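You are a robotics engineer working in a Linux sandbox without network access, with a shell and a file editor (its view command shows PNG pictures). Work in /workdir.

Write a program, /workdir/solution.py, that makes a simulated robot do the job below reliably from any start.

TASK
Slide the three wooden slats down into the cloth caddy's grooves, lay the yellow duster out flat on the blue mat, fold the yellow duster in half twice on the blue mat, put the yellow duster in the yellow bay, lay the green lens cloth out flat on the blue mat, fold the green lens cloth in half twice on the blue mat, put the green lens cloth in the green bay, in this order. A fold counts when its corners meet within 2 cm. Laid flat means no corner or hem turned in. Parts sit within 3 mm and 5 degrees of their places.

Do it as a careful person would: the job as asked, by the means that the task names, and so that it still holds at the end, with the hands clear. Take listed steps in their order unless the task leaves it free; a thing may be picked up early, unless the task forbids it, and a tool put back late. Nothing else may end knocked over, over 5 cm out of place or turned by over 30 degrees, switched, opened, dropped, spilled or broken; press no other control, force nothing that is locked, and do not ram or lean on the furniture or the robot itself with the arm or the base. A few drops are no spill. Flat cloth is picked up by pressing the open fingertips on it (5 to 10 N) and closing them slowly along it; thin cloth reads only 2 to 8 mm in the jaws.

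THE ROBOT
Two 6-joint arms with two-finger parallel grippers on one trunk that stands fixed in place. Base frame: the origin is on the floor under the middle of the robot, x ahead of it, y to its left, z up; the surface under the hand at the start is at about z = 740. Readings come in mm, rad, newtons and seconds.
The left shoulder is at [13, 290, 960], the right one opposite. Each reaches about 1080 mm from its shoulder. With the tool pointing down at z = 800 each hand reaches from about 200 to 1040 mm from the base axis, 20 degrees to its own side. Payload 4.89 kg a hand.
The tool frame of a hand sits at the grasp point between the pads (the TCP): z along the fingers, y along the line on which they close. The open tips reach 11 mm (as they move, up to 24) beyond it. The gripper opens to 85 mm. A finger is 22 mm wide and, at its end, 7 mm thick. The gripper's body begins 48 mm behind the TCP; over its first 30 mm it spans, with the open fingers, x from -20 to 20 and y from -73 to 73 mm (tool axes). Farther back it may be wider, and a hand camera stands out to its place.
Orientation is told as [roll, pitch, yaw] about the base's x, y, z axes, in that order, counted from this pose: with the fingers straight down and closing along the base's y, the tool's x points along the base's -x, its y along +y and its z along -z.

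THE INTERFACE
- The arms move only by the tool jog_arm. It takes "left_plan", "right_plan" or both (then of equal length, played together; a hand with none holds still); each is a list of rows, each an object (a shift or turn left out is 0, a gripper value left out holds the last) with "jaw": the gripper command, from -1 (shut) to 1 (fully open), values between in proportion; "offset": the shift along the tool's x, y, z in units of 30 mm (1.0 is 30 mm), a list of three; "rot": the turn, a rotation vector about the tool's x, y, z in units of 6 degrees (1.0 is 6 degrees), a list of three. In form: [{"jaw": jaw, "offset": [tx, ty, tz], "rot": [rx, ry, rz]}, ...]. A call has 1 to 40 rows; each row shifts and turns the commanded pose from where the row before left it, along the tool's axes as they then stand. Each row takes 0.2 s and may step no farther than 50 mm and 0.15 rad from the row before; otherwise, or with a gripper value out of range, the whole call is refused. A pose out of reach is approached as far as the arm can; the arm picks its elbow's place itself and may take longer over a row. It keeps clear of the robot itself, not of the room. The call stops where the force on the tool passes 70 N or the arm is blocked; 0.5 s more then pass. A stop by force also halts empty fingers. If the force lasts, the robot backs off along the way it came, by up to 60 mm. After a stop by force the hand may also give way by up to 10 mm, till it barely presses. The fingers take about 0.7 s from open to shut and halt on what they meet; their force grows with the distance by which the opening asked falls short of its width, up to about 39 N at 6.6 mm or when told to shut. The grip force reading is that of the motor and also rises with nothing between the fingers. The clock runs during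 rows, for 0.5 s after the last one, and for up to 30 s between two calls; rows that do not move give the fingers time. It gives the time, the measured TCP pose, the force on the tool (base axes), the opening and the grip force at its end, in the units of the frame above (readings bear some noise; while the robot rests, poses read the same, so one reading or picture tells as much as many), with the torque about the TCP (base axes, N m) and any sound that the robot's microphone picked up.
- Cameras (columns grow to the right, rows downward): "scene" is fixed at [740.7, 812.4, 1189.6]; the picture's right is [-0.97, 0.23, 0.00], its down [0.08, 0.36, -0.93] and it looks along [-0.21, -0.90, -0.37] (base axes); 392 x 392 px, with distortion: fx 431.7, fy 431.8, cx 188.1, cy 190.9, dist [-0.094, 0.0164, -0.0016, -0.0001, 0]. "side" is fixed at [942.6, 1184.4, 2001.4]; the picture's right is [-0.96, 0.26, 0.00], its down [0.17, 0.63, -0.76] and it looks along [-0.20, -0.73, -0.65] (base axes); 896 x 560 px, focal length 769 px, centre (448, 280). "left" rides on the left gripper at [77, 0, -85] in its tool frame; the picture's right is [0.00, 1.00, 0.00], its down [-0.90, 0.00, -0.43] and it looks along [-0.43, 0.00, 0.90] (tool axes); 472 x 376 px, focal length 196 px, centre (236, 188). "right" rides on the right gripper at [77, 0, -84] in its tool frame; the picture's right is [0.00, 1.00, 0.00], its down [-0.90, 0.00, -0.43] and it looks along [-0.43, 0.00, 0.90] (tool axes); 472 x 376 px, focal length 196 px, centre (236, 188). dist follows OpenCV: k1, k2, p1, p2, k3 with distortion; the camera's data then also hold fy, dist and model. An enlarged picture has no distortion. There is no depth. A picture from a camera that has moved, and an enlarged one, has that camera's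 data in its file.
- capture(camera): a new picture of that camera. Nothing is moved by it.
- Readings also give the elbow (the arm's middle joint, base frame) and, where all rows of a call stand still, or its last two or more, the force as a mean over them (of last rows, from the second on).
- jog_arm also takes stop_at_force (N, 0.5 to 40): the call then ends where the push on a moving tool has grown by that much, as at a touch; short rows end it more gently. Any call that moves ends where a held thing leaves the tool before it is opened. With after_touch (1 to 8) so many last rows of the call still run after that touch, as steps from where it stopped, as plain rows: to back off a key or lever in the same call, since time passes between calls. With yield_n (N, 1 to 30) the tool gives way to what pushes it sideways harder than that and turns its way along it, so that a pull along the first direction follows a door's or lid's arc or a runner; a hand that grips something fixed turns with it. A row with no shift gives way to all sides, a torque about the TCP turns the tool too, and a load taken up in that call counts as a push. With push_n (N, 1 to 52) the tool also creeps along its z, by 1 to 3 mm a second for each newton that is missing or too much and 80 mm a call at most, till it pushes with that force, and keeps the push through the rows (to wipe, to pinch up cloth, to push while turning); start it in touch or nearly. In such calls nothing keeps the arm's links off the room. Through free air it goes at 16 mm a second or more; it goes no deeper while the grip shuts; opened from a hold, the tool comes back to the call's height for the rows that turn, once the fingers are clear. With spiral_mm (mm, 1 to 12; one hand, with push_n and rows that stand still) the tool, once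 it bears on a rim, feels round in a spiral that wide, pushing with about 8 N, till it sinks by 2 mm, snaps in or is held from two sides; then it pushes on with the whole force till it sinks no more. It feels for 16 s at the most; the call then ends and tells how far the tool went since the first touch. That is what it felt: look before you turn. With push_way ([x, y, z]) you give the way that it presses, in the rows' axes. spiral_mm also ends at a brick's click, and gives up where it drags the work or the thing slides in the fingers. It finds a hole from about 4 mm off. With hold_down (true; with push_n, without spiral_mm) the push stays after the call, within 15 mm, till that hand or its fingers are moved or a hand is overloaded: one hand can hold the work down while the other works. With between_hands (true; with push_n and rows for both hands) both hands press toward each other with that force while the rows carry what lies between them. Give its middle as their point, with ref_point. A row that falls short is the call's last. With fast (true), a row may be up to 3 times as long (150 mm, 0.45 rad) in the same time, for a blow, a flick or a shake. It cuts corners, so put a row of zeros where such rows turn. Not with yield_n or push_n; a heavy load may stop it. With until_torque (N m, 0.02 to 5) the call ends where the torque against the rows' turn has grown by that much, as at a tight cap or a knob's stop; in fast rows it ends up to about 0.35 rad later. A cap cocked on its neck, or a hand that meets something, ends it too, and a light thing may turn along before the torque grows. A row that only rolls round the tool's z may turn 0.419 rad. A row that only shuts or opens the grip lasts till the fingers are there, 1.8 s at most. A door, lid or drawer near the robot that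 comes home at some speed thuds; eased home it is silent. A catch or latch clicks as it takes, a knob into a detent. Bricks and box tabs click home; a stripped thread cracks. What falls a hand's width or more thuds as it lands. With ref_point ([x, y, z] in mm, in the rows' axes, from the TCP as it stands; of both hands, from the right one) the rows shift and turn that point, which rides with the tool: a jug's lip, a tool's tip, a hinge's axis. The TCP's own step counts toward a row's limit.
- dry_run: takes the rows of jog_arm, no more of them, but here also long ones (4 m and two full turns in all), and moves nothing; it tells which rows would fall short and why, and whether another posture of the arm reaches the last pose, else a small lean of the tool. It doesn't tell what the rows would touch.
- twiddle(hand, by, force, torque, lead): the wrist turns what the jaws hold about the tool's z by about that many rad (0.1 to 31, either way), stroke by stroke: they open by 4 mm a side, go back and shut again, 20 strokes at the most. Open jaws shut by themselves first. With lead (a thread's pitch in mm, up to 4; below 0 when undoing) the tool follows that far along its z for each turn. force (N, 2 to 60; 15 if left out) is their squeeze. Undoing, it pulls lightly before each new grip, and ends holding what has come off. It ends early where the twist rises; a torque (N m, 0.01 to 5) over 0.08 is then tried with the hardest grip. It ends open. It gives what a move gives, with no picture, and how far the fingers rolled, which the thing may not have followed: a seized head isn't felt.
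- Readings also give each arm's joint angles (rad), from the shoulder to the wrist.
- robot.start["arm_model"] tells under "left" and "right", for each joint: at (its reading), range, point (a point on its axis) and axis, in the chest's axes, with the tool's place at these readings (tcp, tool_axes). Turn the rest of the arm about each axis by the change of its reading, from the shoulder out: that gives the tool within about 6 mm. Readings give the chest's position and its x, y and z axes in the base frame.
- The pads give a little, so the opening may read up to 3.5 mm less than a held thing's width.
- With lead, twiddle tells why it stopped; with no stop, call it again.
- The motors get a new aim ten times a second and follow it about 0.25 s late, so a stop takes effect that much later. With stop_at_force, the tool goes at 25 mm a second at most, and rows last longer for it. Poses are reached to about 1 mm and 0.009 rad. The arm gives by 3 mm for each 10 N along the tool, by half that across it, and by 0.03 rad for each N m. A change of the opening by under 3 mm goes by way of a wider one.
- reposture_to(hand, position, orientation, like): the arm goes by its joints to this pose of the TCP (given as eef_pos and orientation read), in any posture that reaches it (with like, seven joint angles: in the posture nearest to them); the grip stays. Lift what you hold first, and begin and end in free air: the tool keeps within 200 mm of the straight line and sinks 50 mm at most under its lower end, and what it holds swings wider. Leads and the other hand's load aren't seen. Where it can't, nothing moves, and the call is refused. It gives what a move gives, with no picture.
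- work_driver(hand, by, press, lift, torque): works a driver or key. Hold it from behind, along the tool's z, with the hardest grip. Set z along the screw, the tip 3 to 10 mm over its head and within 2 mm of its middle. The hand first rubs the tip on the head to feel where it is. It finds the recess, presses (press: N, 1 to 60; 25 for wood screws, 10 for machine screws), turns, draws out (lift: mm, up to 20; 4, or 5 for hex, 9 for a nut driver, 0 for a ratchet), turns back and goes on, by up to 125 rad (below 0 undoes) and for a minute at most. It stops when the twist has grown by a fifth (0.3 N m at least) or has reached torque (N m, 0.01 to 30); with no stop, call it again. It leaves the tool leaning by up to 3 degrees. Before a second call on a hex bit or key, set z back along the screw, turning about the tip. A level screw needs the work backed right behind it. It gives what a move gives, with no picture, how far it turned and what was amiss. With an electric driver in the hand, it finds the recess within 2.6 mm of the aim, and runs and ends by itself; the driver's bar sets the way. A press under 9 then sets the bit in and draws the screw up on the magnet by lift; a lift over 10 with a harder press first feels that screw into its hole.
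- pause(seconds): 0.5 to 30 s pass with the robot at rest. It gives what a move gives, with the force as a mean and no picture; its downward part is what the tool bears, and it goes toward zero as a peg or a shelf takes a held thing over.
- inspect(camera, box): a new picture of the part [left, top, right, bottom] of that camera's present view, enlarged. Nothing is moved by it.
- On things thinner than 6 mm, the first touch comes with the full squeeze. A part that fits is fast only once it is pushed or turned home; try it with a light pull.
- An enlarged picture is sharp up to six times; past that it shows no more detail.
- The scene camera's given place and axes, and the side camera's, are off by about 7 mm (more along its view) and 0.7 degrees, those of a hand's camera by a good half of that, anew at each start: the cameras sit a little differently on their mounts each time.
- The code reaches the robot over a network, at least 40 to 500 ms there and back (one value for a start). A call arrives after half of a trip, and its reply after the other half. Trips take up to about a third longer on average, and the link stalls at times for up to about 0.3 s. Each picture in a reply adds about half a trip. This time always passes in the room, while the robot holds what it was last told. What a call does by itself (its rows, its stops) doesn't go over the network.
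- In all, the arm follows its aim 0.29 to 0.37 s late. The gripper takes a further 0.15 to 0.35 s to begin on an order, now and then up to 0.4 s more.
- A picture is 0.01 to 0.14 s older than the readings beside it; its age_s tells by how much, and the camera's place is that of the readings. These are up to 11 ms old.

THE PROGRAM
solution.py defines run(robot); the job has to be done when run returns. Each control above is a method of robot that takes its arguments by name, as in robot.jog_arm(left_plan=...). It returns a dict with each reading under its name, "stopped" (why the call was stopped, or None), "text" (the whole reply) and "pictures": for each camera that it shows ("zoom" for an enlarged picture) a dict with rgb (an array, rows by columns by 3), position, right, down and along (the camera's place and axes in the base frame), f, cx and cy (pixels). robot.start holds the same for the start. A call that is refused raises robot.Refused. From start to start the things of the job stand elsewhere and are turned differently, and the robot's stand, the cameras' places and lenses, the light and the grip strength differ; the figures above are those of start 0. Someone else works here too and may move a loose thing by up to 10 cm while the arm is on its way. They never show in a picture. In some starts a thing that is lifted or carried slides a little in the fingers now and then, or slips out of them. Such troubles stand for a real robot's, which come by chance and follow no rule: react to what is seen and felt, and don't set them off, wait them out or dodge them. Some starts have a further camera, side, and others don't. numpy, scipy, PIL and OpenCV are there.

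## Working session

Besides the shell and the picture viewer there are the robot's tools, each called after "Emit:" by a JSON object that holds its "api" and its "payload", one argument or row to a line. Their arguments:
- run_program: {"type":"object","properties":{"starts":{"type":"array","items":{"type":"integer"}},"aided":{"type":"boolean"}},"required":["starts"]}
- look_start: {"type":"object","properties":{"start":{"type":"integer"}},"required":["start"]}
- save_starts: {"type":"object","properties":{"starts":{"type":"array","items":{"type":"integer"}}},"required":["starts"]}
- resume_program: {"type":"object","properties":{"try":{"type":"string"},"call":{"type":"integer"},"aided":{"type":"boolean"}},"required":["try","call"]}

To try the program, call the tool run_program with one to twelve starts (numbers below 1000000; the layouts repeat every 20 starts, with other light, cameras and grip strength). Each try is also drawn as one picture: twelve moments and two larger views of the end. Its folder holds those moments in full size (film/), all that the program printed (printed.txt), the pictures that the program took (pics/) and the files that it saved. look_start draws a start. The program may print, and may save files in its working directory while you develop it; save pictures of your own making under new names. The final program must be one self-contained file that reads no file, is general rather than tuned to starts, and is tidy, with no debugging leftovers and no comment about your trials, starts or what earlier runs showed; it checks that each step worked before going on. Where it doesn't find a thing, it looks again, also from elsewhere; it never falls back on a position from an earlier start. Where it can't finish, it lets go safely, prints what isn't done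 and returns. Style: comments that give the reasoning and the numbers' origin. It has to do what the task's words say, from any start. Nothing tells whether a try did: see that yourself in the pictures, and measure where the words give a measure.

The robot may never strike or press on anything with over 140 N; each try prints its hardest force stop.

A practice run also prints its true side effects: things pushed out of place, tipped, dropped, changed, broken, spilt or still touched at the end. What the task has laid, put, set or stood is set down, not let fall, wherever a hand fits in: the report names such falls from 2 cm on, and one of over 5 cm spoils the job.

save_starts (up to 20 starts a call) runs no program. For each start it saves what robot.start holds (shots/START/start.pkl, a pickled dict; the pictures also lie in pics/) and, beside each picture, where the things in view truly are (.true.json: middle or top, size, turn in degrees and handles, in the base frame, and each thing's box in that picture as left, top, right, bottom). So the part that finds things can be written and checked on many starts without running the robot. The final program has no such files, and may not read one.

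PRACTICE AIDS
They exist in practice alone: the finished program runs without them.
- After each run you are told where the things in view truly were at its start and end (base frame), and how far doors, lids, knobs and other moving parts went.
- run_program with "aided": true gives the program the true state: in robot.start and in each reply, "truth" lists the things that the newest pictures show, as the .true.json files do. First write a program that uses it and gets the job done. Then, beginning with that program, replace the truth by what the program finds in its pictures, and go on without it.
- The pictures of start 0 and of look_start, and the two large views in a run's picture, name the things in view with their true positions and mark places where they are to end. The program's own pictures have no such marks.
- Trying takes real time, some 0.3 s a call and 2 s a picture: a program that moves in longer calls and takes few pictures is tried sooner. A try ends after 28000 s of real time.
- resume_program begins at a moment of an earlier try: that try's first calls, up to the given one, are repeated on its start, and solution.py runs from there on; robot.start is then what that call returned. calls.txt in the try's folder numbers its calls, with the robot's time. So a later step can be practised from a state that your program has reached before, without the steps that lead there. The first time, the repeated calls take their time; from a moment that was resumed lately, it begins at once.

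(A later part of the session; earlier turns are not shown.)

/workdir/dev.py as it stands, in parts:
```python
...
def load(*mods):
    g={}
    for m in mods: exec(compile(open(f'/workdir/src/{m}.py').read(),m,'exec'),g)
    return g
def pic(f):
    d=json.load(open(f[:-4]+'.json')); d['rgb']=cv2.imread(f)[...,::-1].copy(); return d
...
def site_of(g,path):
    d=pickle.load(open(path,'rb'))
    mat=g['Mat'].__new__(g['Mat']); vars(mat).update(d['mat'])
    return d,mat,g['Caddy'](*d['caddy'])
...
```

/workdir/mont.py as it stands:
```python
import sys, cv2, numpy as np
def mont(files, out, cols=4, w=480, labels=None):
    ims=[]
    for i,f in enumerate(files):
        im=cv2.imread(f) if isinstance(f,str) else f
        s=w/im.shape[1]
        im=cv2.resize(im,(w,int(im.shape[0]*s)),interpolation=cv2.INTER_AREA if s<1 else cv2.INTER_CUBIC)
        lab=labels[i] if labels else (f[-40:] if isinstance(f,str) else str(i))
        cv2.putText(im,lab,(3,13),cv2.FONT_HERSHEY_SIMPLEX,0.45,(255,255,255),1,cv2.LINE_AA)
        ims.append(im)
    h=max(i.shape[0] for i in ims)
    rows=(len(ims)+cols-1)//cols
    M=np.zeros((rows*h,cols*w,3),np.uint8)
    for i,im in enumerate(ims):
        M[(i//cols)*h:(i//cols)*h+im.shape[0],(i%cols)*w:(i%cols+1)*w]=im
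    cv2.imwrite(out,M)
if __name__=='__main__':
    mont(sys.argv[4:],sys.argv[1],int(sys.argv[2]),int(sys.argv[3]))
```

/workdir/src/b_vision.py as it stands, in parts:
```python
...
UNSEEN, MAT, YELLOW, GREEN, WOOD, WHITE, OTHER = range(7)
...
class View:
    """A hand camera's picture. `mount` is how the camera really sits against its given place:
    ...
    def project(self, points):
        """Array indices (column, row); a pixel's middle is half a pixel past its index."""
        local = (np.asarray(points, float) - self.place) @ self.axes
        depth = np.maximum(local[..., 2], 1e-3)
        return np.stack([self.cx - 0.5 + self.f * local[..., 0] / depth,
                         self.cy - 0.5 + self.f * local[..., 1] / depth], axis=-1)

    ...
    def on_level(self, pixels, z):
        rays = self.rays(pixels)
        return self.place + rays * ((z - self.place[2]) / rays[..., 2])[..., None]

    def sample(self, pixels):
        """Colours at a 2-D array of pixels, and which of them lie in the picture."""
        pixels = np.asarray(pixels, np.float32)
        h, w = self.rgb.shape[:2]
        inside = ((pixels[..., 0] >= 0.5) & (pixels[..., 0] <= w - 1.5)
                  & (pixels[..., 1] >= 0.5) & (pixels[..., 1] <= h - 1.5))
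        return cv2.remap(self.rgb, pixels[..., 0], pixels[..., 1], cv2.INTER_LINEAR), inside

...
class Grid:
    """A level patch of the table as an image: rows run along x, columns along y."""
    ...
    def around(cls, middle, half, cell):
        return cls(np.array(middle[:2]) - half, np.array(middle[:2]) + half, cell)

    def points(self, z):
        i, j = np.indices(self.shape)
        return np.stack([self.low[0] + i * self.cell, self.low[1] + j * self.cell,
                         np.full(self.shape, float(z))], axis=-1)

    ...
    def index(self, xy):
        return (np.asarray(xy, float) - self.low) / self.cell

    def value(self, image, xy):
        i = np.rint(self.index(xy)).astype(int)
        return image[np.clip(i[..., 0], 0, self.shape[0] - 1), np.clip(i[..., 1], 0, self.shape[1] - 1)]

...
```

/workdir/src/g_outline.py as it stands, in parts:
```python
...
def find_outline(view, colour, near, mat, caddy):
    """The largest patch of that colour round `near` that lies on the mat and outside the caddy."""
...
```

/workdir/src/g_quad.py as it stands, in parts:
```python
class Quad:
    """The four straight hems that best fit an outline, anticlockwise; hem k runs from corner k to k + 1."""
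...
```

View /workdir/v/m.png

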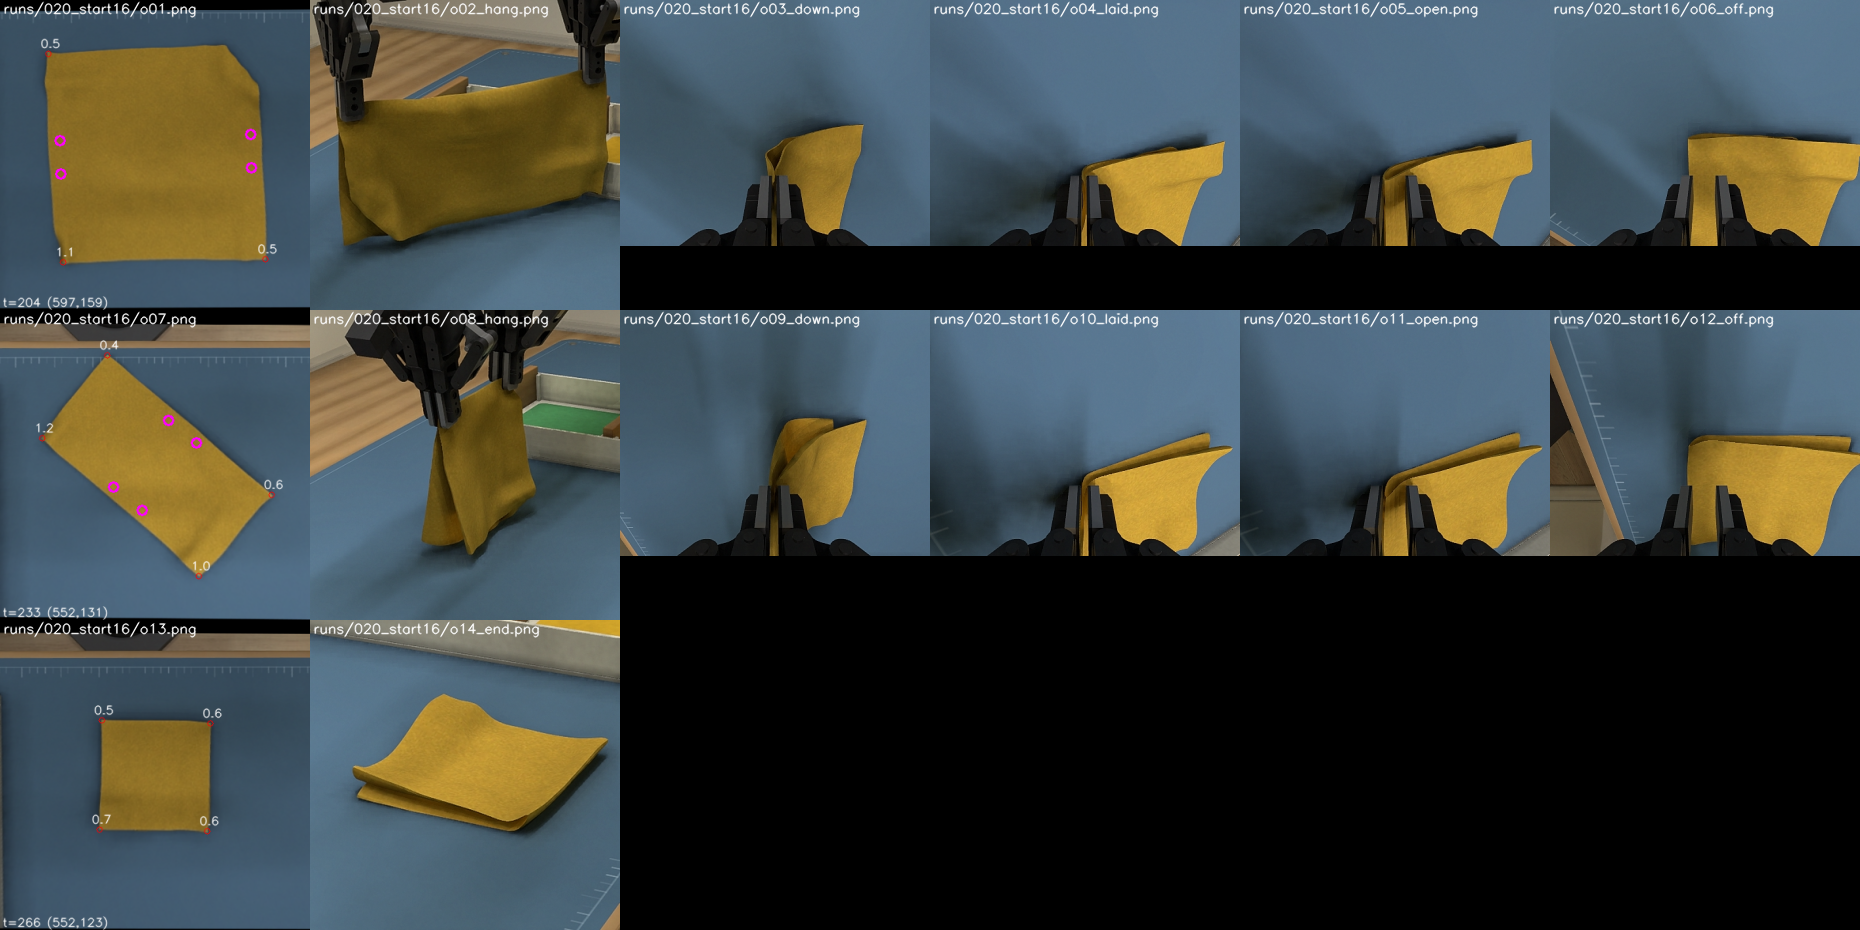

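```bash
cd /workdir; cat dev.py; cat > t10.py <<'EOF'
from dev import *
import glob,json
g=load('a_base','b_vision','c_things','d_arms','e_slats','f_site','g_outline','g_quad'); g['note']=print; globals().update(g)
np.set_printoptions(precision=0,suppress=True)
res=[]
for d,base in [('013_start%d'%s,)*2 for s in (0,2,3,6,7,9,13,16)]+[('017_start16','013_start16')]:
    st,mat,caddy=site_of(g,f'runs/{base}/slats.pkl')
    for f in sorted(glob.glob(f'runs/{d}/pics/*_zoom.png')):
        p=pic(f)
        if abs(p['position'][2]-1160)>12 or p['position'][1]<-200: continue
        v=View(p,st['mount']['left'],False,st['balance']['left'])
        near=v.on_level(np.array([p['rgb'].shape[1]/2,p['rgb'].shape[0]/2]),740)[:2]
        for c in (YELLOW,GREEN):
            o=find_outline(v,c,near,mat,caddy)
            if o is not None and o.whole and o.area>40000: res.append((f,o)); o.view.rgb=o.view.rgb.astype(np.float16)
print(len(res))
pickle.dump([(f,{k:(v if k not in('view','grid','corners') else None) for k,v in vars(o).items() if k not in ('depth','shading')},np.float16(o.shading),o.grid.low,[(c.index,c.tip,c.edges,c.doubt) for c in o.corners],np.uint8(np.clip((setattr(o.view,'rgb',np.float32(o.view.rgb)) or o.view.sample(o.view.project(o.grid.points(741.5)))[0]),0,255))) for f,o in res],open('/tmp/outl.pkl','wb'))
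EOF
time python3 t10.py
```

```text
import glob, json, os, pickle, numpy as np, cv2
from mont import mont
def load(*mods):
    g={}
    for m in mods: exec(compile(open(f'/workdir/src/{m}.py').read(),m,'exec'),g)
    return g
def pic(f):
    d=json.load(open(f[:-4]+'.json')); d['rgb']=cv2.imread(f)[...,::-1].copy(); return d
def things(start): return json.load(open(f'/workdir/shots/{start%20}/pics/000_side.true.json'))['things']
PAL=np.array([[0,0,0],[160,90,40],[0,220,255],[60,200,60],[40,90,170],[255,255,255],[200,0,200]],np.uint8)
def site_of(g,path):
    d=pickle.load(open(path,'rb'))
    mat=g['Mat'].__new__(g['Mat']); vars(mat).update(d['mat'])
    return d,mat,g['Caddy'](*d['caddy'])
def draw_outline(g,o,extra=(),half=200):
    G=g['Grid'].around(o.middle,half,half/250)
    rgb,_=o.view.sample(o.view.project(G.points(741.5)))
    im=np.ascontiguousarray(np.clip(rgb*1.15,0,255).astype(np.uint8)[...,::-1])
    P=lambda xy: tuple(int(round(v)) for v in G.index(xy)[::-1])
    for p in o.rim[::2]: cv2.circle(im,P(p),0,(255,255,255),-1)
    for c in o.corners:
        cv2.circle(im,P(c.tip),4,(0,0,255),1)
        cv2.putText(im,'%.1f %d/%d'%(c.doubt,o.smooth_run(c,1,300),o.smooth_run(c,-1,300)),tuple(np.array(P(c.tip))+[-30,-8]),cv2.FONT_HERSHEY_SIMPLEX,0.45,(255,255,255),1,cv2.LINE_AA)
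    for p in extra: cv2.circle(im,P(p),6,(255,0,255),2)
    return imTraceback (most recent call last):
  File "/workdir/t10.py", line 14, in <module>
    o=find_outline(v,c,near,mat,caddy)
  File "g_outline", line 95, in find_outline
  File "b_vision", line 74, in classes_at
  File "b_vision", line 71, in sample
cv2.error: OpenCV(4.12.0) /io/opencv/modules/imgproc/src/imgwarp.cpp:1807: error: (-215:Assertion failed) ifunc != 0 in function 'remap'


real	0m3.149s
user	0m2.237s
sys	0m0.495s
```

```bash
cd /workdir; cat > t10.py <<'EOF'
from dev import *
import glob,json,sys
g=load('a_base','b_vision','c_things','d_arms','e_slats','f_site','g_outline','g_quad'); g['note']=print; globals().update(g)
np.set_printoptions(precision=0,suppress=True)
def outlines(runs):
  for d,base in runs:
    st,mat,caddy=site_of(g,f'runs/{base}/slats.pkl')
    for f in sorted(glob.glob(f'runs/{d}/pics/*_zoom.png')):
        p=json.load(open(f[:-4]+'.json'))
        if abs(p['position'][2]-1160)>12 or p['position'][1]<-200: continue
        p=pic(f)
        v=View(p,st['mount']['left'],False,st['balance']['left'])
        near=v.on_level(np.array([p['rgb'].shape[1]/2,p['rgb'].shape[0]/2]),740)[:2]
        for c in (YELLOW,GREEN):
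            o=find_outline(v,c,near,mat,caddy)
            if o is not None and o.whole and o.area>40000: yield f,o
if __name__=='__main__':
  ims=[]
  for f,o in outlines([('013_start%d'%s,)*2 for s in (0,2,3,7,13)]+[('017_start16','013_start16')]):
    q=Quad(o); G=Grid.around(o.middle,200,1.6)
    rgb,_=o.view.sample(o.view.project(G.points(741.5))); im=np.ascontiguousarray(np.clip(rgb*1.15,0,255).astype(np.uint8)[...,::-1])
    sh=o.grid.value(o.shading,G.points(0)[...,:2])
    im[sh>2]=(255,128,0); im[sh>3.5]=(0,0,255)
    cv2.polylines(im,[np.int32(G.index(q.corners)[:,::-1])],True,(255,255,255),1)
    ims.append(im)
  print(len(ims)); mont(ims,'v/m.png',10,190,labels=[str(i) for i in range(len(ims))])
EOF
time python3 t10.py
```

```text
59
real	0m53.071s
user	0m48.078s
sys	0m4.176s
```

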